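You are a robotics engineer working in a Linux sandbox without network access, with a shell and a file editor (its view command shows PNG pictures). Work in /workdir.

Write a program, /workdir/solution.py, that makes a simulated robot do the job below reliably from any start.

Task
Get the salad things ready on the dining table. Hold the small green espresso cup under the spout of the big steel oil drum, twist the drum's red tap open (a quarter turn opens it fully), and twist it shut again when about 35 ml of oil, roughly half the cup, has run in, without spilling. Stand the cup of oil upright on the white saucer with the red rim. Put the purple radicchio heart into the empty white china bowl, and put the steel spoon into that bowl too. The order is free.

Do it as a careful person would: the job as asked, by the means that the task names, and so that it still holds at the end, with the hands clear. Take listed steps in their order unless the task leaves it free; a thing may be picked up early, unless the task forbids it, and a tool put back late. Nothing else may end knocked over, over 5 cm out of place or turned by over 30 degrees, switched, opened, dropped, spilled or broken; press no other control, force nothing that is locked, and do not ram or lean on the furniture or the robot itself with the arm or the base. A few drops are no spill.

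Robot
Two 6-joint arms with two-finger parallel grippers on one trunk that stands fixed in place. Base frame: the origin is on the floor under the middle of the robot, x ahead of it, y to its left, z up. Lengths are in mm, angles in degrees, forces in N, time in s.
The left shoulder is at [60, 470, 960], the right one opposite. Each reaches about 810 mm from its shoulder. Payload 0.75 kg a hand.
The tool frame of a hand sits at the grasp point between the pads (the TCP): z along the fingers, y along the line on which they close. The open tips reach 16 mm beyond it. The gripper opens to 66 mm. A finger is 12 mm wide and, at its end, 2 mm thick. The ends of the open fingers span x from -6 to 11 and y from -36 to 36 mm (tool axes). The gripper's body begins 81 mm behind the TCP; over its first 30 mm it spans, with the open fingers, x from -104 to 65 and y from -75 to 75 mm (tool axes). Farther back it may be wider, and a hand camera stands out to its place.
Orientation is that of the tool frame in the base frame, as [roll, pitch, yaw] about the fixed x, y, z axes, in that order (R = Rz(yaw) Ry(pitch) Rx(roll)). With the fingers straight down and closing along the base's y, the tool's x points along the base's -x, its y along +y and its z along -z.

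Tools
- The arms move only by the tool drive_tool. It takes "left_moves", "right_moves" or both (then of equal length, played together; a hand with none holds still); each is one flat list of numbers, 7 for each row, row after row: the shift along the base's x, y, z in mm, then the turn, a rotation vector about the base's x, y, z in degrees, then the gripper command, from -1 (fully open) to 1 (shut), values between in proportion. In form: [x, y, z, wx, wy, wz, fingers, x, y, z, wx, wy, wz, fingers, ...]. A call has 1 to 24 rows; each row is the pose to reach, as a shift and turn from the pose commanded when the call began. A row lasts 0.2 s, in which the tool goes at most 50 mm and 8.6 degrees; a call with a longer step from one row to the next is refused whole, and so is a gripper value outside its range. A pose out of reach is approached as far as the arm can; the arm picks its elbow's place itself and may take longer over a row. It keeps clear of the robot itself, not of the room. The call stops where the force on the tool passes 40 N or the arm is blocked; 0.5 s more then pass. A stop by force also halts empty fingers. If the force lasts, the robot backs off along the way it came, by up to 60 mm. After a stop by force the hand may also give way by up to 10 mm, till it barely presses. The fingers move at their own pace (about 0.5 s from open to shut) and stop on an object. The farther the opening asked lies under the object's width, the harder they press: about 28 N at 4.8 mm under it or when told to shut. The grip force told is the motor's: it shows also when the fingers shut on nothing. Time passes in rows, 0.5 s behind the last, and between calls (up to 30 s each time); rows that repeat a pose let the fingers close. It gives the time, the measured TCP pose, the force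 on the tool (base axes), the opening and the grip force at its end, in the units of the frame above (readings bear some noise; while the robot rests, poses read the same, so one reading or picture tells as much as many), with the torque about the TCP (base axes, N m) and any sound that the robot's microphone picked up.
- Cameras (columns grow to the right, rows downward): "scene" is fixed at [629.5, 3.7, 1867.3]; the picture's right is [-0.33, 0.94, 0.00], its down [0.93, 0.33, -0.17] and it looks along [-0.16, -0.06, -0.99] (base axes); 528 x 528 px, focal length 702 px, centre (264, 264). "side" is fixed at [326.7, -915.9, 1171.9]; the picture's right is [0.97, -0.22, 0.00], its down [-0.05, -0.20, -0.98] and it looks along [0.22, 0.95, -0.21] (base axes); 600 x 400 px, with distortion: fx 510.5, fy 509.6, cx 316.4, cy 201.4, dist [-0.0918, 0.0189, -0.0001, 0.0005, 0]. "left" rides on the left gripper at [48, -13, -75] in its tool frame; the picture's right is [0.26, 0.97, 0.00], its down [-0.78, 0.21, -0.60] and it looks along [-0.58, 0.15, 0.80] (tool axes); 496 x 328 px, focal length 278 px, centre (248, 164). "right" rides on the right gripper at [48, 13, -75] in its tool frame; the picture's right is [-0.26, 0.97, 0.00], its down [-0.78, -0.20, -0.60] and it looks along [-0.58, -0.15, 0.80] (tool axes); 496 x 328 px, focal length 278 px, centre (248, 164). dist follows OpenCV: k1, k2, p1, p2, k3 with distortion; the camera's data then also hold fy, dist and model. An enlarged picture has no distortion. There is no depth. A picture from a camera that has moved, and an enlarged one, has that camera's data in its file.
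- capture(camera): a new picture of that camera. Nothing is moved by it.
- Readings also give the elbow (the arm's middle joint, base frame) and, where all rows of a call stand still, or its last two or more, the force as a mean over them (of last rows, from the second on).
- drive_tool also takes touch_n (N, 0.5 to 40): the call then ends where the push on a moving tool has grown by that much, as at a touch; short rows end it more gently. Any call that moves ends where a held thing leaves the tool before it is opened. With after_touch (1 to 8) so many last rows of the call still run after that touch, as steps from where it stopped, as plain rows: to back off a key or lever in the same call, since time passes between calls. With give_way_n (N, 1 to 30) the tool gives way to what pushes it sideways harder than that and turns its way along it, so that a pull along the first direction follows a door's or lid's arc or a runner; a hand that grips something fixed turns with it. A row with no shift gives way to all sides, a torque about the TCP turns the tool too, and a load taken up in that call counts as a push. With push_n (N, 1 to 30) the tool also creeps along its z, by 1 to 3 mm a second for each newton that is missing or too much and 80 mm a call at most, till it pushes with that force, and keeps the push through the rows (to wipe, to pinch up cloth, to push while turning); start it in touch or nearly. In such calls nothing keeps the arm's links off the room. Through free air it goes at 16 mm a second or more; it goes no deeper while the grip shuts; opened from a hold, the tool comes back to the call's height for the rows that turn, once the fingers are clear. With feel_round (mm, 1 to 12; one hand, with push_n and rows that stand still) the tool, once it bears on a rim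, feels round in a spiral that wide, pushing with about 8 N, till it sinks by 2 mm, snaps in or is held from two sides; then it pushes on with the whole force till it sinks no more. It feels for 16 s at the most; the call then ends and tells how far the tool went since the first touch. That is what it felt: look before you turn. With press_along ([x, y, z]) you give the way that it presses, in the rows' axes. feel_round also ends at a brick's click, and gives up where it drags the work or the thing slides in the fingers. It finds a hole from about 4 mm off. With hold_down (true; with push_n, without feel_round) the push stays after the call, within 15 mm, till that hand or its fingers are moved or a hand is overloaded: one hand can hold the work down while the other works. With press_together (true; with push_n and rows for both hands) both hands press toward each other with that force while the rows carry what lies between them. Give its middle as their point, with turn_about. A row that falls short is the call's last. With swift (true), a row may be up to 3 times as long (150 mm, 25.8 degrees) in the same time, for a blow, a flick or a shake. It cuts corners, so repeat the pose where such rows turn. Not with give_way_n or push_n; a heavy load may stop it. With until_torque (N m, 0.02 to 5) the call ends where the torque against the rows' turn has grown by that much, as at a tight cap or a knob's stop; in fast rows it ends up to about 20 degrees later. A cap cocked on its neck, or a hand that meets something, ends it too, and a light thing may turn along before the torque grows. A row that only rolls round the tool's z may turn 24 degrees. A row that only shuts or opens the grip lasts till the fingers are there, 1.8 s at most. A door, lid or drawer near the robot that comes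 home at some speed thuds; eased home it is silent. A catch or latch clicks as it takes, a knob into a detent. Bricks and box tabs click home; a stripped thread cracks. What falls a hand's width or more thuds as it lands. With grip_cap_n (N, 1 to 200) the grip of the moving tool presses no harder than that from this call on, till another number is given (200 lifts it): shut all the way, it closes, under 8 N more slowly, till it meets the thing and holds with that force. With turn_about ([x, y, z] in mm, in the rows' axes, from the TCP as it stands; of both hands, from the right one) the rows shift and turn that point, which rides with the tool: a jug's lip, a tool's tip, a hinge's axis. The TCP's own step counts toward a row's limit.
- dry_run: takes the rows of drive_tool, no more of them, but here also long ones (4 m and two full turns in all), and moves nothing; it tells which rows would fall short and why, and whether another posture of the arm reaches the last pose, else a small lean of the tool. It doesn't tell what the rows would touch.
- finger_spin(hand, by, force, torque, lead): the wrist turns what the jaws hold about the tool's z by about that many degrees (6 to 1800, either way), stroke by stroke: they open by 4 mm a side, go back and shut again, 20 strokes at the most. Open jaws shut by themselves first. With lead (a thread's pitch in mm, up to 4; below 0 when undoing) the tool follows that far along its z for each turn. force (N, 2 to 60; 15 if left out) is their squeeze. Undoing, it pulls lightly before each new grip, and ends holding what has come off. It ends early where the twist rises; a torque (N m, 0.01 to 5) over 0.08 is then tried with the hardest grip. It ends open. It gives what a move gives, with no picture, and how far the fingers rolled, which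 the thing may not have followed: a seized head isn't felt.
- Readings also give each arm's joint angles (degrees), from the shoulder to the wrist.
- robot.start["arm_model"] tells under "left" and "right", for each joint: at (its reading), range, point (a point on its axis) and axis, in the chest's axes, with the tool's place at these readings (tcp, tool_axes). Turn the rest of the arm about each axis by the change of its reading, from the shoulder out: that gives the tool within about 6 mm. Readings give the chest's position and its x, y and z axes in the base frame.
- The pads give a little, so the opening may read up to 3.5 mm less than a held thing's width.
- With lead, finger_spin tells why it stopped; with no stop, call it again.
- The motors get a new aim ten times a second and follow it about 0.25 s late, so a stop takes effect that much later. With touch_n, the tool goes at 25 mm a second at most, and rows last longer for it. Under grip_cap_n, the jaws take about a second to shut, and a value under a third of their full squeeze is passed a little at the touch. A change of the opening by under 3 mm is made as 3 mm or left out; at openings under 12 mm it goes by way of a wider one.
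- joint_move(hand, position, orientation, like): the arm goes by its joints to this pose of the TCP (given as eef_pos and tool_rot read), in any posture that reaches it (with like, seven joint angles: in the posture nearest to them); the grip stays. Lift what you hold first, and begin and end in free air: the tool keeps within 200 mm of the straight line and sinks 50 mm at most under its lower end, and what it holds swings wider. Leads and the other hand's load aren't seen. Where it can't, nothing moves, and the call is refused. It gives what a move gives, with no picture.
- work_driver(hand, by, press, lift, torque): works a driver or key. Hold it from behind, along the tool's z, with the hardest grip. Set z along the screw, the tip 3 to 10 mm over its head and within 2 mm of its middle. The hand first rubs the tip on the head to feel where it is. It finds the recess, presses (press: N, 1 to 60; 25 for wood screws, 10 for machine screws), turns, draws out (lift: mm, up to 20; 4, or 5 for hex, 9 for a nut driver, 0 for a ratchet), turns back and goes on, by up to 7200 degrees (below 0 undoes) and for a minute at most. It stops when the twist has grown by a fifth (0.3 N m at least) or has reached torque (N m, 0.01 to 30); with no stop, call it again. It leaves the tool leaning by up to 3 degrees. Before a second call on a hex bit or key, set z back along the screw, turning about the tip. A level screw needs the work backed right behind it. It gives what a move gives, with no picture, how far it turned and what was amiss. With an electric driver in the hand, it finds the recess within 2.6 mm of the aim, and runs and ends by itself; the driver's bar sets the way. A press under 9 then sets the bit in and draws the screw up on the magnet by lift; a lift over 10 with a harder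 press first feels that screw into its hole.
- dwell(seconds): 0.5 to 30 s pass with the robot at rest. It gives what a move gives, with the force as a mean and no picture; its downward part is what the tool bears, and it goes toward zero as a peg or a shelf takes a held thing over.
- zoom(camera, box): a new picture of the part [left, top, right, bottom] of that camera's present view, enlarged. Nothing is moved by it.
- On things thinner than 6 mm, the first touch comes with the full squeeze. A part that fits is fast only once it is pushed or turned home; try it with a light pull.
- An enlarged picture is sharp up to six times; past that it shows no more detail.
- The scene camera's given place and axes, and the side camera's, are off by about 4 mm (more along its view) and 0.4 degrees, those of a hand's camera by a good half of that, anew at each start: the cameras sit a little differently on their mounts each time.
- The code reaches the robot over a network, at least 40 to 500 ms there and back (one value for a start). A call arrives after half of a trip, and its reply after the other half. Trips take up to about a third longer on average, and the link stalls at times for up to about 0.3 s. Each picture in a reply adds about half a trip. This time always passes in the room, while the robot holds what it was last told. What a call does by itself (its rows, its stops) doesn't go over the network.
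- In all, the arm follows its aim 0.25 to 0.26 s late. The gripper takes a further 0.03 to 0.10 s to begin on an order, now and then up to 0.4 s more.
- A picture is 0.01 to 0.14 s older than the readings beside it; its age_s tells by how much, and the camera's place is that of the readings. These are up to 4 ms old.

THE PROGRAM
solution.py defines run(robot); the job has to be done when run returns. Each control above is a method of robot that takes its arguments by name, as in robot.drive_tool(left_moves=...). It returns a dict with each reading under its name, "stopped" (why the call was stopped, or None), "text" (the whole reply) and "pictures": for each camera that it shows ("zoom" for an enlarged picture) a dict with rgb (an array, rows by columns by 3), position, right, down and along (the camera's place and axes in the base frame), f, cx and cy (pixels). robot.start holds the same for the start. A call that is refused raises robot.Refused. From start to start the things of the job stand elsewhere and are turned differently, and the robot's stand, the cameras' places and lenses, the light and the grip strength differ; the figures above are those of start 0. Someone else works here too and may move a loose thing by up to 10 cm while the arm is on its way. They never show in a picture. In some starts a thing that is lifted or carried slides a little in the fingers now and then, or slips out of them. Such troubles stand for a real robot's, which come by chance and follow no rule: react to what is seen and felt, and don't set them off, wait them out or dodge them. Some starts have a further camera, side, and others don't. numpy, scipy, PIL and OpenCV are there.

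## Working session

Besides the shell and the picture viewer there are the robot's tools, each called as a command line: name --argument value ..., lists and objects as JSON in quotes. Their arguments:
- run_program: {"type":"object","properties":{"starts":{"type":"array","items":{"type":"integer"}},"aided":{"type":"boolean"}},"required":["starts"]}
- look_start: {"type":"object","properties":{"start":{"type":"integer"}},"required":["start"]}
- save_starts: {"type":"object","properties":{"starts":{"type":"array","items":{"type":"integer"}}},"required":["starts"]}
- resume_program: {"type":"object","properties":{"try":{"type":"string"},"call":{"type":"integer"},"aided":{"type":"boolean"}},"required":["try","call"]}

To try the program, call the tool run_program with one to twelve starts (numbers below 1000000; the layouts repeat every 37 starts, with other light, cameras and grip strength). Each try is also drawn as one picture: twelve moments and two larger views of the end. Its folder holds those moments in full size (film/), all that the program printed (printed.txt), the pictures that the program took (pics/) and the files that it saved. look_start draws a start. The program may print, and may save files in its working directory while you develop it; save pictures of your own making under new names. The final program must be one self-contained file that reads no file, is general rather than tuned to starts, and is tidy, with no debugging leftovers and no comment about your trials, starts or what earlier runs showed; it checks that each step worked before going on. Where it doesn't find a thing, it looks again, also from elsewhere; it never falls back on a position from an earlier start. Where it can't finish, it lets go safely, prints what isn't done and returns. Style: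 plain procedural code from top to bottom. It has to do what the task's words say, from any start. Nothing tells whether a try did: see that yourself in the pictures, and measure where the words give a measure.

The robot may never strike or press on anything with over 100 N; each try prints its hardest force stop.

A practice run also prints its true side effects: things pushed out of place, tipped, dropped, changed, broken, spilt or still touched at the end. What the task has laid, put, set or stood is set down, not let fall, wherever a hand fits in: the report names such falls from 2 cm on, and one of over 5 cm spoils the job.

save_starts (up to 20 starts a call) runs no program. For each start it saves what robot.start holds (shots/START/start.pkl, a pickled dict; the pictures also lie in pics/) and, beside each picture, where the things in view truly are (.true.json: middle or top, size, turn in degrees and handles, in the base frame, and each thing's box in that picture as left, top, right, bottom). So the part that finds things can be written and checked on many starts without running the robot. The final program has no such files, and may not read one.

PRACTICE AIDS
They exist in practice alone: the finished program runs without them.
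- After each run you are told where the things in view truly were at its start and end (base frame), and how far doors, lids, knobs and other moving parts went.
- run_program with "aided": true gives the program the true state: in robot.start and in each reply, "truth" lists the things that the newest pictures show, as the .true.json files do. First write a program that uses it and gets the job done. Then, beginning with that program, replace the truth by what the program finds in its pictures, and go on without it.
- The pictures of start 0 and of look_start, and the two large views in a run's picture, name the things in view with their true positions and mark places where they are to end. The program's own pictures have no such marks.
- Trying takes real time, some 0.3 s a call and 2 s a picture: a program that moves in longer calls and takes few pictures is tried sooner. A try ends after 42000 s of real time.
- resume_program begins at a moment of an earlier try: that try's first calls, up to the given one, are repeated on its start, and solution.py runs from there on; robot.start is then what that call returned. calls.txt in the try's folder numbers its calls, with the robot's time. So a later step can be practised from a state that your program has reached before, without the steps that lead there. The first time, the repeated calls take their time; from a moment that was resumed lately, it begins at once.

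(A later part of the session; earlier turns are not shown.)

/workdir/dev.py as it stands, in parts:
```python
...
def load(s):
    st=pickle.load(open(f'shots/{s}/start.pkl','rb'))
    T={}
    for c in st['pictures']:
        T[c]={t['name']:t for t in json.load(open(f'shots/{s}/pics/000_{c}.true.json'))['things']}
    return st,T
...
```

```bash
cd /workdir
grep -E "swivel|twist|OIL|top lever|STOP|felt" runs/026_start10/log.txt | sed -n 22,70p | sed -E 's/\[ *-?[0-9.]+( +-?[0-9.]+){8,} *\]/[...]/' | cut -c1-200; echo; sed -n '/^\[119 /,/^\[194 /p' runs/026_start3/log.txt | sed -E 's/\[ *-?[0-9.]+( +-?[0-9.]+){8,} *\]/[...]/' | cut -c1-200 | grep -vE " r 2 at" | head -75
```

```text
[220 399s]   swivel l [...] -> 38.0 at [599.5 151.  835.3] gap 52.8 dq [-3.64, 0.03, 0.0, -0.0, -1.25, 0.07, 1.04] F [-1. -1. -2.] tap 0.0 [608.0, 142.0, 902.0]
[238 427s] felt [614.3 148.5 906.4 223.5   0.    0. ] scene [616.4 142.1 904.  223.5   0.    0. ] true [ 608.  142.  904. -135.    0.    0.]
[250 443s]   swivel r [ 1.  11.5 19.  19. ] -> -0.6 at [591.3 115.3 934. ] gap 26.2 dq [0.01, 0.75, 0.0, -2.03, 0.36, -1.69, -0.6] F [-12. -22.   4.] tap 0.0 [608.0, 142.0, 902.0]
[251 448s]   swivel r [...] -> -6.6 at [595.7 111.3 932.8] gap 26.2 dq [-0.43, 0.78, 0.0, -1.85, 0.33, -1.48, -0.6] F [-12. -21.   2.] tap 0.0 [608.0, 142.0, 902.0]
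[252 450s]   swivel r [-3.6 11.4 23.4 23.4] -> 2.8 at [588.7 117.6 932.3] gap 26.2 dq [0.19, 0.14, 0.0, -0.22, 0.25, -0.06, -0.51] F [2. 3. 2.] tap 0.0 [608.0, 142.0, 902.0]
[253 451s]   swivel r [-4.6 -4.6 -4.6] -> -23.1 at [607.7  99.9 930.1] gap 38.1 dq [-1.63, 0.47, 0.0, -0.59, -0.43, -0.35, 0.19] F [5. 7. 3.] tap 0.0 [608.0, 142.0, 902.0]
[255 455s] twist 16 True
[256 455s] top lever [617.5 144.5 904.  225.9] q1.02 true [ 608.   142.   904.  -134.6    0. ] err [ 9.5  2.5 -0. ]
[267 469s]   swivel r [ 2.7 13.2 20.7 20.7] -> 7.1 at [606.  101.  921.2] gap 25.5 dq [0.55, 1.37, 0.0, -2.5, 2.47, -0.45, -2.47] F [  2. -16.   7.] tap -0.0 [606.0, 144.0, 902.0]
[268 470s]   swivel r [3.1 3.1 3.1] -> -2.0 at [612.6  94.7 921.5] gap 38.3 dq [-0.15, 1.37, 0.0, -2.54, 5.73, -0.41, -5.88] F [ -0. -19.  10.] tap -0.0 [608.0, 143.0, 903.0]
[271 475s] top lever [616.4 146.6 904.  232.4] q1.02 true [ 608.   144.   904.  -127.5    0. ] err [ 8.4  2.6 -0. ]
[273 480s] STOPPED drive_tool stopped in row 2 (right hand): the force on the tool passed its limit at 40 N (the readings are from after the stop); the commanded pose is now the measured one
[273 480s]   r 2 at [585.8  89.4 890.8] [  49.   14. -179.] err [  5.2   4.3 -16.9] rot 1.4 gap 40.5 q [ 46.  62.  48. 158.   7.  22.] F [ 8. 14. -7.] sag [2.1 0.2] STOP
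[277 485s] STOPPED drive_tool stopped in row 4 (right hand): the force on the tool passed its limit at 40 N (the readings are from after the stop); the commanded pose is now the measured one
[277 485s]   r 6 at [586.4  96.  899.5] [ 48.  15. 178.] err [  4.6 -13.1  -8. ] rot 2.2 gap 37.4 q [ 47.  63.  45. 168.   3.   9.] F [ 4.  8. -1.] sag [2.1 0.8] STOP
[278 487s] STOPPED drive_tool stopped in row 7 (right hand): the force on the tool passed its limit at 40 N (the readings are from after the stop); the commanded pose is now the measured one
[278 487s]   r 7 at [584.2 102.5 897.4] [ 47.  16. 180.] err [  2.4  -6.6 -10.1] rot 1.3 gap 37.4 q [ 48.  64.  42. 172.  -0.   8.] F [ 3. 10. -1.] sag [2.1 0.8] STOP
[280 490s] STOPPED drive_tool stopped in row 2 (right hand): the force on the tool passed its limit at 40 N (the readings are from after the stop); the commanded pose is now the measured one
[280 490s]   r 2 at [583.7 104.5 895.3] [ 48.  17. 179.] err [ -2.3  -2.3 -12.4] rot 1.4 gap 37.4 q [ 48.  65.  41. 167.  -1.  13.] F [ 0.  6. -1.] sag [2.1 0.8] STOP
[284 495s]   swivel r [ 7.2 20.2 30.2 30.2] -> 20.9 at [568.3 118.1 895.1] gap 25.1 dq [1.56, -0.11, 0.0, 0.33, -3.34, -0.03, 3.71] F [ 2. 11. -5.] tap 1.0 [612.0, 152.0, 902.0]
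[285 496s]   swivel r [16.9 16.9 16.9] -> 15.0 at [572.7 114.1 895. ] gap 37.8 dq [1.12, -0.15, 0.0, 0.47, -4.31, 0.14, 4.79] F [ 2. 13. -3.] tap 1.0 [612.0, 152.0, 902.0]
[288 499s] top lever [621.  154.5 904.  225.7] q1.00 true [ 612.  152.  904. -134.    0.] err [ 9.   2.5 -0. ]
[299 511s]   swivel r [ 2.6 18.1 30.6 30.6] -> 18.0 at [570.8 132.7 924.7] gap 26.6 dq [1.32, 1.43, 0.0, -2.64, 4.97, -0.38, -5.03] F [  4. -22.  10.] tap -0.0 [611.0, 153.0, 902.0]
[300 513s]   swivel r [14. 14. 14.] -> 17.8 at [571.6 133.3 924.7] gap 37.8 dq [1.29, 1.92, 0.0, -3.51, 8.17, -0.6, -7.87] F [ -0. -20.  10.] tap 0.0 [612.0, 151.0, 902.0]
[303 518s] top lever [620.6 153.6 904.  223.9] q1.00 true [ 612.   152.   904.  -134.3    0. ] err [ 8.6  1.6 -0. ]
[305 518s] OIL 5.9 [587.8 140.9 828.2  -0.    1.7   0.2] elev 51 {'name': 'espresso cup', 'centre': [593.0, 147.0, 820.0], 'size': [77.0, 55.0, 52.0], 'yaw': 116.0, 'tilt': 1, 'foot_top_z': [793.0, 84
[317 534s]   swivel r [ 1.  11.5 19.  19. ] -> 10.3 at [574.7 125.9 893.8] gap 26.4 dq [0.82, 0.2, 0.0, 0.66, -8.48, 0.2, 8.33] F [12.  6. -4.] tap 0.5 [611.0, 152.0, 902.0]
[318 539s]   swivel r [...] -> 9.4 at [575.1 124.9 892.4] gap 26.4 dq [0.77, 0.15, 0.0, 0.71, -10.93, 0.67, 11.09] F [-3. -5. -2.] tap 1.9 [612.0, 152.0, 903.0]
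[319 540s]   swivel r [6.3 6.3 6.3] -> 6.8 at [577.7 124.  897.2] gap 38.5 dq [0.53, 0.09, 0.0, 0.29, -6.65, 0.58, 6.6] F [-18.  -8.   0.] tap 0.8 [612.0, 151.0, 902.0]
[321 544s] twist 16 True
[322 544s] top lever [619.5 152.1 904.  224.4] q1.00 true [ 612.   151.   904.  -134.2    0. ] err [ 7.5  1.1 -0. ]
[324 544s] OIL 20.3 [592.7 138.8 818.7   0.    1.1   0.2] elev 45 {'name': 'espresso cup', 'centre': [593.0, 147.0, 819.0], 'size': [77.0, 55.0, 52.0], 'yaw': 116.0, 'tilt': 1, 'foot_top_z': [792.0, 8
[331 553s] STOPPED drive_tool stopped in row 12 (right hand): the force on the tool passed its limit at 40 N (the readings are from after the stop); the commanded pose is now the measured one
[331 553s]   r 12 at [591.6  92.5 905.7] [ 43.  20. 178.] err [ 13.8 -20.9  -1.7] rot 6.5 gap 38.5 q [ 48.  63.  40. 147.  -9.  32.] F [ 4. 10. -5.] sag [2.  0.2] STOP
[337 561s]   swivel r [ 1.  11.5 19.  19. ] -> 7.0 at [582.9 105.6 900.4] gap 25.5 dq [0.53, 0.01, 0.0, -0.14, 2.54, -0.2, -2.04] F [ 2.  0. -2.] tap -0.0 [609.0, 158.0, 902.0]
[338 567s]   swivel r [...] -> 7.2 at [582.9 105.9 900.7] gap 25.5 dq [0.5, 0.07, 0.0, -0.45, 12.06, -0.46, -11.92] F [ 3.  2. -4.] tap -0.0 [609.0, 159.0, 902.0]
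[339 568s]   swivel r [3. 3. 3.] -> -2.1 at [589.8  99.6 900.4] gap 38.3 dq [-0.19, 0.11, 0.0, -0.48, 12.62, -0.44, -12.36] F [ 0. 11. -8.] tap -0.0 [610.0, 158.0, 902.0]
[341 571s] twist 16 True
[342 571s] top lever [619.  160.5 904.  222.1] q1.04 true [ 610.  158.  904. -135.    0.] err [ 9.   2.5 -0. ]
[344 571s] OIL 21.1 [597.9 143.5 835.8   0.    3.1  -2.6] elev 52 {'name': 'espresso cup', 'centre': [593.0, 147.0, 819.0], 'size': [77.0, 55.0, 52.0], 'yaw': 116.0, 'tilt': 1, 'foot_top_z': [792.0, 8
[347 579s]   swivel l [...] -> -39.1 at [579.4 119.  835.3] gap 52.8 dq [3.47, -0.03, 0.0, 0.04, -0.76, -0.01, 0.2] F [-1.  0.  0.] tap -0.0 [610.0, 158.0, 902.0]
[354 592s] top lever [618.1 158.5 904.  220.4] q1.00 true [ 610.  158.  904. -135.    0.] err [ 8.1  0.5 -0. ]
[355 594s] STOPPED drive_tool stopped in row 9 (left hand): the force on the tool passed its limit at 40 N (the readings are from after the stop); the commanded pose is now the measured one
[355 594s]   l 17 at [670.  118.8 928.1] [-35.  16.   6.] err [ 299.8 -296.5 -131.8] rot 48.2 gap 65.6 q [ 28.  44.  75. -25. -15.  16.] F [ 20. -13.  -6.] sag [2.1 0.2] STOP
[360 606s] STOPPED drive_tool stopped in row 9 (left hand): the force on the tool passed its limit at 40 N (the readings are from after the stop); the commanded pose is now the measured one
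[360 606s]   l 17 at [705.  126.6 941.4] [-41.  44. -15.] err [135.5 -24.1  19.9] rot 44.7 gap 65.8 q [25. 62. 22. 15. 52. -6.] F [ 28. -13.  -2.] sag [2.1 0.2] STOP

[119 219s]   r 7 at [620.    8.2 920.5] [ 44.  16. 180.] err [-0.3  1.  -5.5] rot 0.4 gap 38.1 q [ 39.  52.  63. 150.   9.  28.] F [ 16.  18. -10.] sag [1.8 0.4] 
[119 219s] felt [678.5  72.6 896.6 224.4   0.    0. ] scene [678.9  76.3 904.  224.4   0.    0. ] true [ 679.    71.   904.  -134.9    0.     0. ]
[120 219s] top cup [671.8  77.3 819.    0. ] q0.83 true [673.1  71.8 821.  112.    1. ] err [-1.3  5.5 -2. ]
[120 219s] cup offset 2.3
[121 221s]   r 6 at [620.1   8.2 901.1] [  44.   16. -180.] err [-0.2  1.   3.1] rot 0.3 gap 38.1 q [ 39.  54.  63. 156.  12.  22.] F [1. 2. 5.] sag [1.7 0.3] 
[123 224s]   r 8 at [643.2  33.9 898.4] [  44.   16. -180.] err [ 1.4 -2.8  0.4] rot 0.4 gap 38.1 q [ 40.  63.  45. 117.   5.  62.] F [ -5. -10.  14.] sag [1.5 0.6] 
[124 226s]   swivel r [ 1.  11.5 19.  19. ] -> 6.4 at [639.2  38.9 898.2] gap 25.9 dq [0.52, 0.09, 0.0, -0.17, -0.09, -0.2, 0.32] F [ 4.  0. -3.] tap 0.1 [679.0, 71.0, 902.0]
[125 230s]   swivel r [...] -> 7.5 at [638.6  39.9 899.2] gap 26.2 dq [0.64, 0.05, 0.0, -0.29, -1.47, -0.4, 1.57] F [ 0. -5.  3.] tap 1.8 [679.0, 71.0, 902.0]
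[126 231s]   swivel r [2.4 2.4 2.4] -> 3.7 at [641.3  37.1 899.9] gap 38.1 dq [0.28, 0.06, 0.0, -0.43, -4.36, -0.18, 4.67] F [-0. -2.  2.] tap 1.7 [679.0, 71.0, 902.0]
[127 233s]   r 8 at [620.6   7.4 892.9] [  44.   16. -180.] err [ 0.3  0.2 -5.1] rot 0.5 gap 38.1 q [ 39.  54.  63. 155.  12.  23.] F [ 17.  19. -10.] sag [1.8 0.4] 
[128 236s]   r 11 at [662.  -31.2 952.8] [ 64.  16. 180.] err [-0.2 -0.3  0.9] rot 0.4 gap 66.1 q [27. 59. 41. 77. 37. 94.] F [-26. -11.   3.] sag [1.7 0.3] 
[128 236s] twist 8 True
[129 236s] top lever [677.7  75.5 904.  226.6] q1.00 true [ 679.    71.   904.  -133.3    0. ] err [-1.3  4.5 -0. ]
[130 240s]   r 14 at [621.9   5.2 895.9] [ 44.  16. 180.] err [ 0.6 -0.9 -2.1] rot 0.3 gap 38.8 q [ 39.  54.  63. 154.  12.  24.] F [2. 4. 2.] sag [1.7 0.3] 
[135 247s]   r 8 at [642.8  35.3 899. ] [ 44.  16. 180.] err [-0.1 -0.3  1. ] rot 0.2 gap 38.8 q [ 40.  63.  45. 114.   5.  65.] F [-5. -9. 12.] sag [1.6 0.6] 
[136 248s]   swivel r [ 2.5 13.  20.5 20.5] -> 7.6 at [638.1  41.3 899.2] gap 25.9 dq [0.63, 0.1, 0.0, -0.17, 1.65, -0.2, -1.74] F [ 2. -1. -2.] tap 0.8 [678.0, 72.0, 902.0]
[137 249s]   swivel r [3.6 3.6 3.6] -> 3.2 at [641.   38.  899.1] gap 37.8 dq [0.28, 0.11, 0.0, -0.29, -2.07, -0.23, 2.4] F [-1. -3.  3.] tap 0.1 [678.0, 72.0, 902.0]
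[138 252s]   r 8 at [620.2   7.9 894. ] [  44.   16. -180.] err [-0.1  0.7 -4. ] rot 0.4 gap 38.1 q [ 39.  54.  63. 154.  12.  24.] F [18. 18. -9.] sag [1.9 0.4] 
[139 254s]   r 11 at [661.5 -30.6 954.1] [ 64.  16. 180.] err [-0.7  0.3  2.2] rot 0.2 gap 65.8 q [27. 59. 41. 77. 37. 94.] F [-25. -11.   3.] sag [1.8 0.4] 
[140 254s] top lever [678.3  77.3 904.  225.1] q1.00 true [ 678.    72.   904.  -134.9    0. ] err [ 0.3  5.3 -0. ]
[142 254s] near cup [674.3  64.4 825.1   0.   -1.   -3.1] q0.70 true [673.1  72.8 819.  112.    2. ] err [ 1.1 -8.4  6.1]
[142 254s] OIL 12.6 [674.1  64.1 825.3  -0.   -1.1  -3.2] elev 47 {'name': 'espresso cup', 'centre': [669.0, 83.0, 819.0], 'size': [77.0, 55.0, 52.0], 'yaw': 112.0, 'tilt': 2, 'foot_top_z': [792.0, 84
[143 254s] top cup [670.3  78.4 819.    1.5] q0.80 true [673.1  72.8 819.  112.    2. ] err [-2.8  5.6 -0. ]
[143 254s] cup offset 0.8
[144 259s]   r 14 at [620.7   6.7 896.4] [ 44.  16. 180.] err [ 0.4 -0.5 -1.6] rot 0.2 gap 38.8 q [ 39.  54.  63. 155.  12.  23.] F [5. 3. 1.] sag [1.8 0.4] 
[146 263s]   r 8 at [641.6  35.7 899.1] [  44.   16. -180.] err [-0.2 -1.   1.1] rot 0.3 gap 38.8 q [ 40.  62.  46. 119.   5.  60.] F [ -4. -10.  14.] sag [1.6 0.7] 
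[147 264s]   swivel r [ 1.  11.5 19.  19. ] -> 7.0 at [637.2  41.2 899.3] gap 25.9 dq [0.58, 0.07, 0.0, -0.16, 0.67, -0.24, -0.93] F [ 1. -7.  5.] tap -0.0 [678.0, 72.0, 902.0]
[148 269s]   swivel r [...] -> -0.5 at [642.6  35.9 900.4] gap 26.2 dq [0.01, 0.14, 0.0, -0.51, -2.14, -0.32, 1.76] F [ 0. -9.  4.] tap 11.3 [678.0, 73.0, 902.0]
[149 270s]   swivel r [ 4. 19. 31. 31.] -> 8.3 at [636.8  42.5 900.2] gap 26.2 dq [0.78, 0.13, 0.0, -0.53, -1.5, -0.78, 1.22] F [ 5. -5.  2.] tap -0.0 [678.0, 73.0, 902.0]
[150 272s]   swivel r [3. 3. 3.] -> 3.6 at [639.7  38.8 900.8] gap 37.8 dq [0.39, -0.01, 0.0, -0.37, -2.43, -0.64, 2.58] F [-2. -1.  1.] tap 0.0 [678.0, 73.0, 902.0]
[151 274s]   r 8 at [620.2   7.8 893.7] [  44.   16. -180.] err [-0.1  0.6 -4.3] rot 0.4 gap 37.8 q [ 39.  54.  63. 156.  12.  22.] F [ 19.  18. -10.] sag [1.8 0.6] 
[152 277s]   r 11 at [662.1 -30.8 954.6] [ 64.  16. 179.] err [-0.1  0.1  2.7] rot 0.7 gap 65.8 q [27. 59. 41. 77. 36. 93.] F [-24. -12.   3.] sag [1.6 0.7] 
[152 277s] twist 10 True
[153 277s] top lever [677.7  79.1 904.  224.9] q1.00 true [ 678.   74.  904. -135.    0.] err [-0.3  5.1 -0. ]
[155 277s] near cup [674.2  64.  825.6   0.   -1.7  -3. ] q0.71 true [673.1  72.8 819.  112.    2. ] err [ 1.1 -8.8  6.6]
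[155 277s] OIL 29.6 [674.1  64.3 825.4   0.   -1.4  -2.9] elev 47 {'name': 'espresso cup', 'centre': [669.0, 83.0, 819.0], 'size': [77.0, 55.0, 52.0], 'yaw': 112.0, 'tilt': 2, 'foot_top_z': [792.0, 84
[156 277s] top cup [670.5  78.9 819.    0.3] q0.81 true [673.1  72.8 819.  112.    2. ] err [-2.6  6.1 -0. ]
[156 277s] cup offset 0.3
[157 282s]   r 14 at [621.7   6.3 895.7] [  44.   16. -180.] err [ 1.4 -0.9 -2.3] rot 0.3 gap 38.8 q [ 39.  54.  63. 155.  12.  24.] F [6. 5. 3.] sag [1.6 0.5] 
[160 286s]   r 8 at [642.7  35.2 897.8] [  44.   16. -180.] err [ 0.9 -1.5 -0.2] rot 0.3 gap 38.8 q [ 40.  63.  45. 119.   5.  60.] F [ -4. -11.  14.] sag [1.6 0.5] 
[161 288s]   swivel r [ 1.  11.5 19.  19. ] -> 7.4 at [637.9  40.8 898.1] gap 25.5 dq [0.54, -0.0, 0.0, -0.04, -0.42, 0.02, 0.33] F [ 2. -4.  1.] tap 0.0 [678.0, 74.0, 902.0]
[162 291s]   swivel r [...] -> 8.6 at [637.4  42.  898.9] gap 25.9 dq [0.71, 0.04, 0.0, -0.11, 4.43, -0.12, -4.25] F [ 4.  0. -4.] tap 3.6 [677.0, 74.0, 902.0]
[163 292s]   swivel r [3.4 3.4 3.4] -> 3.9 at [640.4  38.4 899.2] gap 37.8 dq [0.39, -0.04, 0.0, -0.01, 5.13, -0.2, -5.11] F [-0.  4. -3.] tap 3.5 [678.0, 74.0, 902.0]
[164 294s]   r 8 at [619.2   8.3 892.9] [  45.   16. -180.] err [-1.1  1.1 -5.1] rot 0.3 gap 37.8 q [ 39.  54.  63. 155.  12.  23.] F [ 17.  17. -10.] sag [1.9 0.4] 
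[165 297s]   r 11 at [662.2 -30.6 953.6] [ 64.  16. 180.] err [-0.   0.3  1.7] rot 0.3 gap 65.8 q [27. 59. 41. 77. 36. 94.] F [-25. -12.   4.] sag [1.8 0.4] 
[165 297s] twist 3 True
[166 297s] top lever [677.4  79.6 904.  228.4] q1.00 true [ 678.    74.   904.  -131.5    0. ] err [-0.6  5.6 -0. ]
[167 301s]   r 14 at [622.8   5.2 897.8] [ 44.  16. 180.] err [ 0.6 -0.  -0.2] rot 0.3 gap 38.8 q [ 39.  54.  63. 154.  12.  24.] F [ 1. -2.  4.] sag [1.8 0.3] 
[168 303s]   r 8 at [643.4  33.7 897.6] [ 44.  16. 180.] err [-0.4 -1.  -0.4] rot 0.3 gap 38.8 q [ 40.  63.  45. 115.   5.  63.] F [-6. -9. 13.] sag [1.7 0.7] 
[169 305s]   swivel r [ 3.8 14.3 21.8 21.8] -> 9.4 at [637.4  41.  899. ] gap 25.5 dq [0.75, -0.06, 0.0, -0.03, 2.1, -0.11, -2.39] F [ 3.  0. -4.] tap 3.5 [678.0, 75.0, 902.0]
[170 306s]   swivel r [5.4 5.4 5.4] -> 4.8 at [640.4  37.5 898.3] gap 37.4 dq [0.4, -0.01, 0.0, -0.13, -0.93, -0.19, 1.29] F [-1. -2.  2.] tap 3.5 [678.0, 76.0, 903.0]
[171 309s]   r 8 at [620.2   7.4 894.6] [ 44.  16. 180.] err [-0.1  0.2 -3.4] rot 0.4 gap 37.4 q [ 39.  54.  63. 154.  12.  24.] F [ 17.  18. -10.] sag [1.9 0.5] 
[172 312s]   r 11 at [662.3 -30.4 953.4] [ 64.  16. 180.] err [0.1 0.5 1.5] rot 0.4 gap 66.1 q [27. 59. 41. 77. 37. 94.] F [-26. -12.   4.] sag [1.8 0.3] 
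[173 312s] top lever [677.8  81.  904.  228.4] q1.00 true [ 678.    75.   904.  -131.5    0. ] err [-0.2  6.  -0. ]
[174 315s]   r 14 at [622.5   4.  896.1] [ 44.  16. 180.] err [ 0.3 -1.2 -1.9] rot 0.2 gap 38.5 q [ 39.  54.  63. 154.  13.  23.] F [5. 4. 2.] sag [1.8 0.5] 
[177 320s]   r 8 at [644.2  33.7 901.3] [ 44.  15. 180.] err [ 0.4 -1.   3.3] rot 0.5 gap 38.5 q [ 40.  62.  45. 116.   5.  62.] F [-4. -9. 13.] sag [1.6 0.8] 
[179 322s]   swivel r [ 3.8 16.8 26.8 26.8] -> 11.1 at [637.   42.1 899.6] gap 26.2 dq [0.94, 0.06, 0.0, -0.08, 4.21, -0.3, -4.34] F [ 2. -6.  2.] tap 3.5 [678.0, 76.0, 902.0]
[180 324s]   swivel r [7.1 7.1 7.1] -> 6.3 at [640.1  38.4 900.1] gap 38.5 dq [0.48, -0.01, 0.0, -0.15, -1.25, -0.11, 1.52] F [-1. -3.  3.] tap 3.5 [678.0, 76.0, 902.0]
[181 326s]   r 8 at [620.    7.6 893.2] [  44.   16. -180.] err [-0.3  0.4 -4.8] rot 0.4 gap 38.5 q [ 39.  54.  63. 155.  12.  23.] F [19. 18. -9.] sag [2.  0.4] 
[182 329s]   r 11 at [662.2 -30.5 954.1] [ 64.  16. 180.] err [-0.   0.4  2.2] rot 0.3 gap 66.1 q [27. 59. 41. 77. 36. 94.] F [-25. -10.   4.] sag [1.8 0.6] 
[183 329s] top lever [677.4  80.5 904.  228.2] q1.00 true [ 678.    76.   904.  -131.5    0. ] err [-0.6  4.5 -0. ]
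[184 333s]   r 14 at [623.6   4.3 895.8] [  44.   16. -180.] err [ 1.5 -1.  -2.2] rot 0.3 gap 38.5 q [ 39.  54.  63. 153.  12.  25.] F [5. 4. 2.] sag [1.8 0.4] 
[186 336s]   r 8 at [643.1  34.2 898.5] [ 44.  16. 180.] err [-0.6 -0.6  0.5] rot 0.3 gap 38.5 q [ 40.  63.  45. 117.   5.  61.] F [-4. -8. 11.] sag [1.6 0.8] 
[187 337s]   swivel r [ 3.7 19.2 31.7 31.7] -> 12.1 at [635.8  43.9 901.4] gap 26.6 dq [0.97, 0.0, 0.0, -0.25, 4.16, -0.11, -4.2] F [ 5.  1. -6.] tap 0.7 [678.0, 76.0, 902.0]
[188 339s]   swivel r [8.1 8.1 8.1] -> 8.5 at [637.9  40.9 900.8] gap 38.5 dq [0.64, -0.05, 0.0, 0.04, 5.74, 0.25, -5.15] F [ 1.  4. -2.] tap 0.7 [678.0, 76.0, 902.0]
[189 341s]   r 8 at [619.7   7.7 894.8] [ 44.  16. 180.] err [-0.6  0.5 -3.2] rot 0.3 gap 38.5 q [ 39.  54.  63. 155.  12.  22.] F [18. 18. -9.] sag [1.8 0.7] 
[190 344s]   r 11 at [662.7 -30.9 953. ] [ 64.  16. 180.] err [ 0.5 -0.   1.1] rot 0.3 gap 65.8 q [27. 59. 41. 77. 37. 94.] F [-17.  -7.   2.] sag [1.8 0.6] 
[191 344s] top lever [678.2  81.2 904.  225.7] q1.00 true [ 678.    76.   904.  -134.3    0. ] err [ 0.2  5.2 -0. ]
[193 344s] near cup [674.3  63.9 825.2   0.   -2.4  -3.9] q0.72 true [673.1  72.8 819.  112.    3. ] err [ 1.2 -8.9  6.2]
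[193 344s] OIL 36.4 [674.2  64.2 825.   -0.   -2.   -3.7] elev 46 {'name': 'espresso cup', 'centre': [669.0, 83.0, 819.0], 'size': [77.0, 55.0, 52.0], 'yaw': 112.0, 'tilt': 3, 'foot_top_z': [791.0, 84
[194 347s]   r 8 at [ 640.3  -78.5 1024.2] [ 64.  16. 179.] err [ 1.1  1.3 -0.6] rot 0.5 gap 65.8 q [24. 43. 58. 78. 40. 91.] F [23. 11. -3.] sag [1.8 0.6] 
```

```bash
cd /workdir && for d in 022_start7 024_start0 024_start14 026_start15 026_start26; do echo == $d; grep -E "swivel r" runs/$d/log.txt | sed -E 's/\[ *-?[0-9.]+( +-?[0-9.]+){6,} +(-?[0-9.]+) *\]/[... \2]/; s/dq \[[^]]*\]//' | cut -c1-170; done
```

```text
== 022_start7
== 024_start0
== 024_start14
== 026_start15
[127 216s]   swivel r [ 1.  11.5 19.  19. ] -> 3.0 at [574.5  36.9 902.9] gap 26.6  F [ 3. -4. -1.] tap -0.0 [607.0, 72.0, 902.0]
[128 220s]   swivel r [... 18.] -> 1.8 at [575.9  36.7 905.4] gap 26.6  F [ 7. -1. -1.] tap -0.0 [608.0, 72.0, 903.0]
[129 221s]   swivel r [-1. -1. -1.] -> 1.0 at [575.8  35.4 903.6] gap 38.6  F [-6. -4. -1.] tap 0.0 [608.0, 71.0, 902.0]
[141 236s]   swivel r [ 1.  11.5 19.  19. ] -> 3.6 at [575.3  37.8 903.6] gap 26.7  F [ 0. -6.  0.] tap -0.0 [607.0, 73.0, 903.0]
[142 240s]   swivel r [... 18.6] -> 2.8 at [575.3  36.6 901.2] gap 26.6  F [14.  4. -1.] tap -0.0 [608.0, 72.0, 903.0]
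[143 241s]   swivel r [-0.4 -0.4 -0.4] -> -0.1 at [577.3  34.5 903. ] gap 37.6  F [ 5.  5. -1.] tap 0.0 [609.0, 71.0, 902.0]
[152 254s]   swivel r [ 1.  11.5 19.  19. ] -> 2.6 at [574.2  36.  902.7] gap 27.0  F [ 0. -7. -1.] tap -0.0 [607.0, 72.0, 902.0]
[153 257s]   swivel r [... 17.6] -> 2.4 at [574.5  36.  902.6] gap 27.0  F [16.  5. -3.] tap -0.0 [608.0, 72.0, 902.0]
[154 258s]   swivel r [-1.4 -1.4 -1.4] -> 2.5 at [574.1  35.7 902.2] gap 38.1  F [ 3.  3. -2.] tap 0.0 [609.0, 70.0, 902.0]
== 026_start26
[126 261s]   swivel r [ 1.  11.5 19.  19. ] -> 9.4 at [634.7  52.  897.9] gap 26.4  F [ 3. -0. -2.] tap -0.0 [678.0, 72.0, 902.0]
[127 265s]   swivel r [... 24.4] -> 10.0 at [635.1  53.3 899.8] gap 26.7  F [ 2. -3. -1.] tap -0.0 [678.0, 72.0, 902.0]
[128 267s]   swivel r [5.4 5.4 5.4] -> 7.3 at [636.5  50.9 899.8] gap 38.0  F [ 2.  1. -3.] tap 0.0 [679.0, 71.0, 902.0]
[144 292s]   swivel r [ 1.  11.5 19.  19. ] -> 6.6 at [634.6  52.1 895. ] gap 26.4  F [ 2. -3. -1.] tap -0.0 [678.0, 72.0, 902.0]
[145 297s]   swivel r [... 21.6] -> 6.0 at [635.1  51.7 895.1] gap 26.1  F [-10.  -8.   8.] tap -0.0 [679.0, 72.0, 903.0]
[146 298s]   swivel r [2.6 2.6 2.6] -> 2.6 at [637.3  49.1 895.7] gap 38.3  F [-4. -0.  2.] tap 0.0 [679.0, 71.0, 902.0]
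[155 314s]   swivel r [ 1.  11.5 19.  19. ] -> 7.2 at [634.5  51.8 899.8] gap 26.4  F [-1. -3.  2.] tap -0.0 [678.0, 72.0, 903.0]
[156 319s]   swivel r [... 22.2] -> 7.4 at [635.2  52.6 902.9] gap 26.7  F [ 4. -3.  1.] tap -0.0 [678.0, 72.0, 902.0]
[157 320s]   swivel r [3.2 3.2 3.2] -> 5.6 at [635.9  50.8 900.9] gap 37.6  F [ 3.  2. -4.] tap 0.0 [679.0, 71.0, 902.0]grep: runs/022_start7/log.txt: No such file or directory
grep: runs/024_start0/log.txt: No such file or directory
grep: runs/024_start14/log.txt: No such file or directory
```

```bash
cd /workdir && for d in 022_start7 024_start0 024_start14; do echo == $d; grep -E "swivel r" runs/$d/printed.txt | sed -E 's/\[ *-?[0-9.]+( +-?[0-9.]+){6,} +(-?[0-9.]+) *\]/[... \2]/; s/dq \[[^]]*\]//' | cut -c1-170; done; cat shots/3/pics/*scene*.true.json 2>/dev/null | python -c "
import json,sys
for t in json.load(sys.stdin):
    if isinstance(t,dict) and t.get('name') in ('oil tap','oil drum','board game box'): print(t)
"; ls shots/3 shots/3/pics
```

```text
== 022_start7
[59 86s]   swivel r [ 1.  11.5 19.  19. ] -> 2.0 at [576.9  35.8 904.6] gap 27.2  F [-4. -9. -1.] tap -0.0 [607.0, 72.0, 902.0]
[60 89s]   swivel r [... 17.] -> 1.6 at [577.   35.3 905.1] gap 26.9  F [-2. -7. -0.] tap -0.0 [608.0, 72.0, 902.0]
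[61 90s]   swivel r [-2. -2. -2.] -> 0.3 at [578.   34.4 905.6] gap 37.7  F [-9. -6. -1.] tap 0.0 [608.0, 71.0, 902.0]
[70 102s]   swivel r [ 1.  11.5 19.  19. ] -> 2.0 at [577.6  36.4 907.5] gap 26.9  F [ 9. -1. -1.] tap -0.0 [608.0, 72.0, 903.0]
[71 106s]   swivel r [... 17.] -> 1.1 at [578.   35.6 907.5] gap 26.5  F [ 5. -2. -1.] tap -0.0 [608.0, 72.0, 902.0]
[72 107s]   swivel r [-2. -2. -2.] -> 0.0 at [578.8  34.8 908.5] gap 37.7  F [ 2.  0. -0.] tap 0.0 [609.0, 71.0, 902.0]
[84 122s]   swivel r [ 1.  11.5 19.  19. ] -> 1.8 at [578.1  36.8 906.4] gap 26.2  F [11.  2. -0.] tap -0.0 [607.0, 72.0, 902.0]
[85 124s]   swivel r [... 16.8] -> 1.1 at [578.   35.7 905. ] gap 26.2  F [ 8. -2. -1.] tap -0.0 [608.0, 72.0, 903.0]
[86 126s]   swivel r [-2.2 -2.2 -2.2] -> 1.5 at [577.4  35.6 904.3] gap 38.1  F [-7. -3. -2.] tap 0.0 [609.0, 71.0, 902.0]
== 024_start0
[102 180s]   swivel r [ 1.  11.5 19.  19. ] -> 3.5 at [572.7  42.9 903.2] gap 26.9  F [ 9. -1. -1.] tap -0.0 [608.0, 73.0, 903.0]
[103 184s]   swivel r [... 18.5] -> 1.0 at [574.2  40.9 903.1] gap 26.8  F [ -6. -10.  -0.] tap 4.0 [608.0, 72.0, 903.0]
[104 185s]   swivel r [ 0.5 15.5 27.5 27.5] -> 4.1 at [572.5  43.6 903.7] gap 27.2  F [-10. -15.  -1.] tap -0.0 [607.0, 73.0, 902.0]
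[105 186s]   swivel r [-0.5 -0.5 -0.5] -> 0.2 at [575.1  40.7 903.8] gap 38.3  F [-10.  -7.  -1.] tap 0.0 [609.0, 72.0, 902.0]
[116 200s]   swivel r [ 1.  11.5 19.  19. ] -> 3.5 at [573.3  43.6 904.8] gap 26.4  F [14.  4. -1.] tap -0.0 [608.0, 73.0, 903.0]
[117 205s]   swivel r [... 18.5] -> 1.2 at [574.1  41.2 902.5] gap 26.0  F [ 3. -3. -1.] tap 1.7 [609.0, 73.0, 903.0]
[118 206s]   swivel r [ 0.5 15.5 27.5 27.5] -> 3.5 at [572.6  43.  902.6] gap 26.5  F [ 3. -7. -0.] tap -0.0 [608.0, 73.0, 903.0]
[119 207s]   swivel r [-0.5 -0.5 -0.5] -> 1.0 at [575.3  42.1 906.2] gap 37.6  F [-14.  -9.  -0.] tap -0.0 [609.0, 72.0, 902.0]
[130 221s]   swivel r [ 1.  11.5 19.  19. ] -> 2.2 at [572.9  42.4 902.2] gap 26.6  F [-3. -9. -1.] tap -0.0 [608.0, 73.0, 902.0]
[131 225s]   swivel r [... 17.2] -> 1.5 at [573.9  42.4 903.6] gap 26.5  F [11.  1. -1.] tap -0.0 [609.0, 73.0, 902.0]
[132 226s]   swivel r [-1.8 -1.8 -1.8] -> 0.8 at [574.3  41.9 903.4] gap 37.6  F [ 1.  2. -2.] tap 0.0 [609.0, 72.0, 902.0]
== 024_start14
[124 212s]   swivel r [ 1.  11.5 19.  19. ] -> 4.2 at [609.   73.7 904.4] gap 26.9  F [ 1. -3.  0.] tap -0.0 [643.0, 107.0, 902.0]
[125 215s]   swivel r [... 19.2] -> 4.0 at [608.8  73.3 902.9] gap 26.9  F [ 5. -2. -3.] tap -0.0 [643.0, 107.0, 903.0]
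[126 217s]   swivel r [0.2 0.2 0.2] -> 2.0 at [609.9  71.5 902.1] gap 37.8  F [-5. -1. -0.] tap 0.0 [644.0, 106.0, 902.0]
[138 231s]   swivel r [ 1.  11.5 19.  19. ] -> 2.8 at [608.4  73.3 902.5] gap 26.6  F [10. -1. -4.] tap -0.0 [643.0, 108.0, 903.0]
[139 236s]   swivel r [... 17.8] -> 2.3 at [608.6  72.9 902.1] gap 26.3  F [ 8. -2. -3.] tap -0.0 [643.0, 107.0, 903.0]
[140 237s]   swivel r [-1.2 -1.2 -1.2] -> -0.2 at [610.4  71.1 903.6] gap 38.6  F [-6. -2.  2.] tap 0.0 [644.0, 106.0, 902.0]
[151 250s]   swivel r [ 1.  11.5 19.  19. ] -> 1.0 at [607.9  73.1 903.7] gap 26.6  F [ 8. -2. -4.] tap -0.0 [643.0, 108.0, 903.0]
[152 254s]   swivel r [... 16.] -> -1.5 at [609.8  71.5 905.4] gap 26.3  F [ 8.  1. -4.] tap 3.0 [643.0, 107.0, 902.0]
[153 255s]   swivel r [-2. 13. 25. 25.] -> 1.4 at [607.7  73.5 904.9] gap 26.9  F [-0. -8.  1.] tap -0.0 [643.0, 108.0, 903.0]
[154 256s]   swivel r [-3. -3. -3.] -> -4.2 at [611.9  69.7 908.3] gap 37.8  F [-6. -1.  3.] tap 0.0 [644.0, 107.0, 902.0]
shots/3:
pics
start.pkl

shots/3/pics:
000_left.json
000_left.png
000_left.true.json
000_right.json
000_right.png
000_right.true.json
000_scene.json
000_scene.png
000_scene.true.json
000_side.json
000_side.png
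000_side.true.json
```

```bash
cd /workdir && sed -n '/^\[15 /,/^\[56 /p' runs/026_start3/log.txt | cut -c1-180; sed -n '/^\[15 /,/^\[38 /p' runs/026_start26/log.txt | cut -c1-180; ls runs/026_start3/pics | head -30
```

```text
[15 4s] top spoon [557.5 -41.7 799.   50.7] q0.92 true [557. -47. 799.  50.   0.] err [ 0.5  5.3 -0. ]
[16 19s]   r 20 at [ 490.5 -124.6  907.7] [50. 69. -1.] err [ 0.5 -0.6  0.1] rot 0.2 gap 66.1 q [ 37.  29.  80.   6.  50. -17.] F [-14. -11.   1.] sag [1.5 0.5] 
[17 20s]   r 5 at [ 496.  -117.4  864.7] [51. 69.  0.] err [0.7 0.2 1.4] rot 0.2 gap 66.1 q [ 37.  34.  81.   7.  45. -17.] F [3. 0. 6.] sag [1.4 0.4] 
[18 20s] near spoon [566.1 -38.7 799.   50.5   2.6  -0.3] q0.92 true [557. -47. 799.  50.   0.] err [ 9.1  8.3 -0. ]
[19 23s]   r 9 at [561.4 -45.8 839.5] [53. 67.  3.] err [-0.3 -1.5 -2.9] rot 0.5 gap 35.3 q [ 38.  57.  42.   7.  59. -14.] F [-24. -20.   0.] sag [1.5 0.5] 
[20 25s]   r 6 at [560.7 -44.9 814.2] [54. 67.  4.] err [-1.  -0.6 -3.2] rot 0.7 gap 35.3 q [ 38.  60.  42.   7.  56. -15.] F [-8. -7.  4.] sag [1.5 0.5] 
[21 27s]   r 7 at [560.7 -45.1 810. ] [54. 67.  4.] err [-0.  -0.2  3.8] rot 0.2 gap 35.3 q [ 38.  60.  43.   7.  56. -15.] F [-20. -16.   8.] sag [1.5 0.5] 
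[22 29s]   r 7 at [561.4 -44.6 810. ] [54. 67.  4.] err [0.7 0.3 9.8] rot 0.3 gap 35.3 q [ 38.  60.  43.   8.  55. -15.] F [-19. -17.  13.] sag [1.5 0.5] 
[23 30s]   r 2 at [562.2 -44.  810.3] [54. 67.  3.] err [0.8 0.6 0.3] rot 0.3 gap 35.3 q [ 38.  60.  43.   7.  55. -15.] F [6. 4. 7.] sag [1.5 0.5] 
[23 30s] touch True
[24 32s]   r 3 at [562.9 -45.3 809.8] [54. 67.  4.] err [ 0.7 -1.3 -0.5] rot 0.1 gap 15.4 q [ 38.  60.  43.   7.  55. -15.] F [-18. -17.   4.] sag [1.5 0.5] 
[25 34s] grip spoon False 0.0 bias 0
[27 38s]   r 8 at [545.9 -51.9 889.4] [56. 67.  6.] err [-0.8 -0.1 -3.9] rot 0.7 gap 33.9 q [ 39.  50.  46.   7.  63. -14.] F [-1. -0. -8.] sag [1.5 0.5] 
[29 45s]   r 25 at [ 368.  -415.7 1069.5] [10. 53. -0.] err [-2.2 -0.4  9.6] rot 1.6 gap 33.9 q [ 10. -31. 125.   0.  50.  -0.] F [11.  2.  6.] sag [0.9 0.4] 
[30 45s] top spoon [539.4 -36.4 799.   62.9] q0.88 true [541. -40. 799.  64.  17.] err [-1.6  3.6 -0. ]
[31 52s]   r 20 at [ 490.7 -128.3  904.2] [64. 71.  1.] err [-1.4  0.5 -6.4] rot 0.4 gap 33.9 q [ 35.  31.  77.  11.  56. -33.] F [-16. -11.  -2.] sag [1.2 0.6] 
[32 53s]   r 5 at [ 495.6 -121.3  865.3] [63. 71. -0.] err [ 0.1  0.7 -1. ] rot 0.1 gap 65.8 q [ 36.  35.  78.  11.  50. -34.] F [2. 1. 5.] sag [1.3 0.5] 
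[33 53s] near spoon [548.6 -31.8 799.   64.6   3.4   9.4] q0.85 true [541. -40. 799.  64.  17.] err [ 7.6  8.2 -0. ]
[34 56s]   r 8 at [540.7 -48.3 842.1] [92. 70. 30.] err [-0.4 -0.2 -3.3] rot 0.5 gap 33.6 q [ 36.  66.  24.  17.  79. -28.] F [3. 2. 4.] sag [1.6 0.5] 
[35 58s]   r 4 at [541.8 -46.8 832.3] [93. 69. 30.] err [-0.6 -1.  -3.6] rot 0.3 gap 33.6 q [ 36.  67.  23.  18.  78. -29.] F [10.  6.  2.] sag [1.6 0.5] 
[36 60s]   r 7 at [539.3 -47.3 816.8] [95. 70. 32.] err [-2.5 -0.5 -7.5] rot 0.8 gap 33.6 q [ 36.  68.  25.  18.  77. -29.] F [11.  8.  2.] sag [1.6 0.5] 
[37 61s]   r 4 at [540.5 -46.5 815.1] [94. 69. 31.] err [-1.3  0.3 -3.2] rot 0.4 gap 33.6 q [ 36.  68.  25.  18.  76. -29.] F [27. 22. -4.] sag [1.6 0.5] 
[38 63s]   r 4 at [540.6 -46.8 812.5] [93. 69. 30.] err [-1.2 -0.   0.2] rot 0.2 gap 33.6 q [ 36.  67.  27.  18.  75. -30.] F [-8. -5. -4.] sag [1.6 0.5] 
[39 65s]   r 6 at [543.4 -45.8 810.7] [92. 69. 29.] err [1.6 1.  4.4] rot 0.3 gap 33.2 q [ 36.  69.  24.  18.  76. -29.] F [-24. -16.   4.] sag [1.6 0.5] 
[40 67s]   r 8 at [544.1 -46.  810.9] [92. 69. 29.] err [ 2.3  0.8 10.6] rot 0.5 gap 33.2 q [ 36.  68.  25.  18.  75. -30.] F [ 9.  6. -0.] sag [1.6 0.5] 
[41 68s]   r 2 at [543.9 -45.9 810.9] [91. 69. 28.] err [-0.2  0.1  0. ] rot 0.2 gap 33.6 q [ 36.  68.  26.  18.  74. -30.] F [27. 20. -4.] sag [1.6 0.5] 
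[41 68s] touch True
[42 70s]   r 3 at [544.5 -45.9 813.9] [91. 69. 28.] err [ 0.6 -0.   3. ] rot 0.2 gap 16.1 q [ 36.  68.  25.  18.  75. -30.] F [-12.  -8.  -3.] sag [1.6 0.5] 
[43 72s] grip spoon True 6.6 bias [ 8.2 -3.3  7. ]
[44 74s]   r 6 at [545.  -56.2 870.8] [91. 69. 28.] err [ 0.3  0.5 -2.9] rot 0.3 gap 6.6 q [ 35.  63.  23.  18.  81. -29.] F [20. 15. -5.] sag [1.6 0.5] 
[47 84s]   r 33 at [ 721.7 -218.4  944.8] [ 29.  41. 106.] err [-0.8  0.5 -0.9] rot 0.3 gap 6.6 q [19. 48. 51. 15. 34. 86.] F [-4. -1.  3.] sag [1.6 0.5] 
[48 84s] top bowl [ 773.6 -215.6  864.1   -1.1] q0.90 true [ 771. -219.  864.  135.    0.] err [2.6 3.4 0.1]
[49 88s]   r 13 at [ 753.5 -199.3  869.3] [ 29.  40. 106.] err [-0.2  2.2  0.7] rot 0.3 gap 6.6 q [19. 65. 32. 13. 35. 88.] F [-31. -10.   2.] sag [1.6 0.5] 
[51 92s]   r 8 at [ 721.6 -216.5  935.9] [ 30.  41. 106.] err [-0.2  0.5 -4.2] rot 0.5 gap 33.9 q [19. 48. 51. 15. 33. 86.] F [21.  8. -4.] sag [1.6 0.5] 
[53 98s]   r 26 at [ 368.1 -415.5 1070. ] [10. 53. -0.] err [-2.1 -0.2 10.1] rot 1.9 gap 33.9 q [ 10. -32. 125.  -1.  50.   1.] F [12.  3.  4.] sag [0.9 0.5] 
[54 98s] top bowl [ 769.6 -218.8  864.1   -0.8] q0.87 true [ 769. -222.  864.  135.    0.] err [0.6 3.2 0.1]
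[55 98s] in bowl spoon True [ 759.6 -178.4  840.1  297.2   30.8   21.2] {'name': 'spoon', 'centre': [758.0, -178.0, 844.0], 'size': [189.0, 39.0, 18.0], 'yaw': -66.0, 'tilt': 32, '
[56 98s] top saucer [432.1  57.  803.1  -1. ] q1.00 true [ 432.   53.  803. -125.    0.] err [0.1 4.  0.1]
[15 4s] top spoon [565.  -22.9 799.   54. ] q0.95 true [569. -17. 799.  54.   0.] err [-4.  -5.9 -0. ]
[16 23s]   r 21 at [ 498.2 -116.4  898.1] [54. 63.  0.] err [ 0.3 -1.   0.6] rot 0.3 gap 66.0 q [ 36.  30.  83.  12.  42. -25.] F [-14. -10.   1.] sag [1.5 0.3] 
[17 25s]   r 5 at [ 503.7 -107.5  853. ] [54. 63.  1.] err [-0.3 -0.6 -0.7] rot 0.3 gap 66.0 q [ 36.  35.  83.  13.  37. -26.] F [-15. -10.   2.] sag [1.5 0.3] 
[18 25s] near spoon [553.  -31.  799.   56.1  -4.1   2.9] q0.81 true [569. -17. 799.  54.   0.] err [-16. -14.  -0.]
[19 28s]   r 8 at [549.5 -36.6 841.9] [56. 68.  0.] err [ 0.1 -0.2 -1.1] rot 0.2 gap 35.3 q [ 40.  57.  41.   7.  60. -19.] F [-25. -22.   0.] sag [1.5 0.6] 
[20 30s]   r 6 at [548.9 -35.  818. ] [57. 68.  1.] err [-0.5  1.4 -0. ] rot 0.2 gap 35.3 q [ 40.  59.  42.   7.  58. -19.] F [2. 0. 5.] sag [1.5 0.6] 
[21 32s]   r 7 at [549.2 -34.8 809.3] [57. 68.  1.] err [ 0.3  0.2 -0.7] rot 0.0 gap 35.3 q [ 40.  60.  42.   8.  57. -19.] F [8. 5. 4.] sag [1.5 0.6] 
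[22 34s]   r 5 at [547.8 -33.5 803.8] [57. 68.  1.] err [-1.1  1.5 -0.2] rot 0.1 gap 35.3 q [ 40.  61.  42.   8.  56. -19.] F [-2. -2.  7.] sag [1.5 0.6] 
[23 36s]   r 6 at [548.3 -33.5 803.8] [57. 68.  1.] err [-0.6  1.5  5.8] rot 0.2 gap 35.0 q [ 40.  61.  42.   8.  56. -19.] F [-3. -2. 12.] sag [1.5 0.6] 
[24 38s]   r 2 at [548.3 -33.5 803.7] [57. 68.  1.] err [-0.   0.  -0.1] rot 0.0 gap 35.0 q [ 40.  61.  42.   8.  56. -19.] F [-3. -3.  7.] sag [1.5 0.6] 
[24 38s] touch True
[25 39s]   r 3 at [549.9 -34.5 804. ] [57. 68.  1.] err [ 1.6 -1.   0.3] rot 0.0 gap 15.8 q [ 40.  61.  42.   8.  56. -20.] F [-19. -16.   5.] sag [1.5 0.6] 
[26 42s] grip spoon True 8.2 bias [-10.4  -6.2  -3.6]
[27 44s]   r 6 at [543.5 -45.2 857.5] [57. 68.  1.] err [-0.5 -0.5 -5.3] rot 0.5 gap 7.9 q [ 39.  54.  45.   8.  60. -20.] F [19. 15. -5.] sag [1.5 0.6] 
[30 54s]   r 32 at [ 705.5 -221.5  938. ] [ 33.  48. 113.] err [-1.4  1.8 -0.7] rot 0.5 gap 7.9 q [18. 48. 48. 14. 44. 91.] F [2. 0. 4.] sag [1.5 0.6] 
[31 54s] top bowl [ 769.9 -224.5  864.1   -0.3] q0.93 true [ 771. -219.  864.  135.    0.] err [-1.1 -5.5  0.1]
[32 58s]   r 13 at [ 730.9 -202.5  862.6] [ 33.  47. 111.] err [-2.   4.3  3.2] rot 0.9 gap 2.0 q [19. 62. 36. 14. 41. 91.] F [-28.  -7.   4.] sag [1.5 0.6] 
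[34 63s]   r 8 at [ 705.3 -217.9  939. ] [ 33.  47. 111.] err [ 0.8  0.9 -2.6] rot 0.2 gap 34.0 q [19. 48. 49. 14. 43. 90.] F [31. 11. -2.] sag [1.5 0.6] 
[36 70s]   r 27 at [ 369.9 -415.8 1070.7] [10. 53. -0.] err [-0.3 -0.5 10.8] rot 1.9 gap 34.0 q [ 10. -31. 125.  -0.  50.   0.] F [12.  3.  5.] sag [0.9 0.3] 
[37 70s] top bowl [ 763.5 -246.7  864.1   -1. ] q0.92 true [ 767. -240.  864.  144.    0.] err [-3.5 -6.7  0.1]
[38 70s] in bowl spoon True [ 734.7 -219.2  840.1  299.1   26.7   25.2] {'name': 'spoon', 'centre': [736.0, -208.0, 844.0], 'size': [189.0, 39.0, 18.0], 'yaw': -65.0, 'tilt': 33, '
000_left.json
000_left.png
000_right.json
000_right.png
000_scene.json
000_scene.png
000_side.json
000_side.png
003_scene.json
003_scene.png
004_zoom.json
004_zoom.png
005_scene.json
005_scene.png
006_zoom.json
006_zoom.png
007_scene.json
007_scene.png
008_zoom.json
008_zoom.png
009_scene.json
009_scene.png
010_zoom.json
010_zoom.png
011_scene.json
011_scene.png
012_zoom.json
012_zoom.png
013_scene.json
013_scene.png
```

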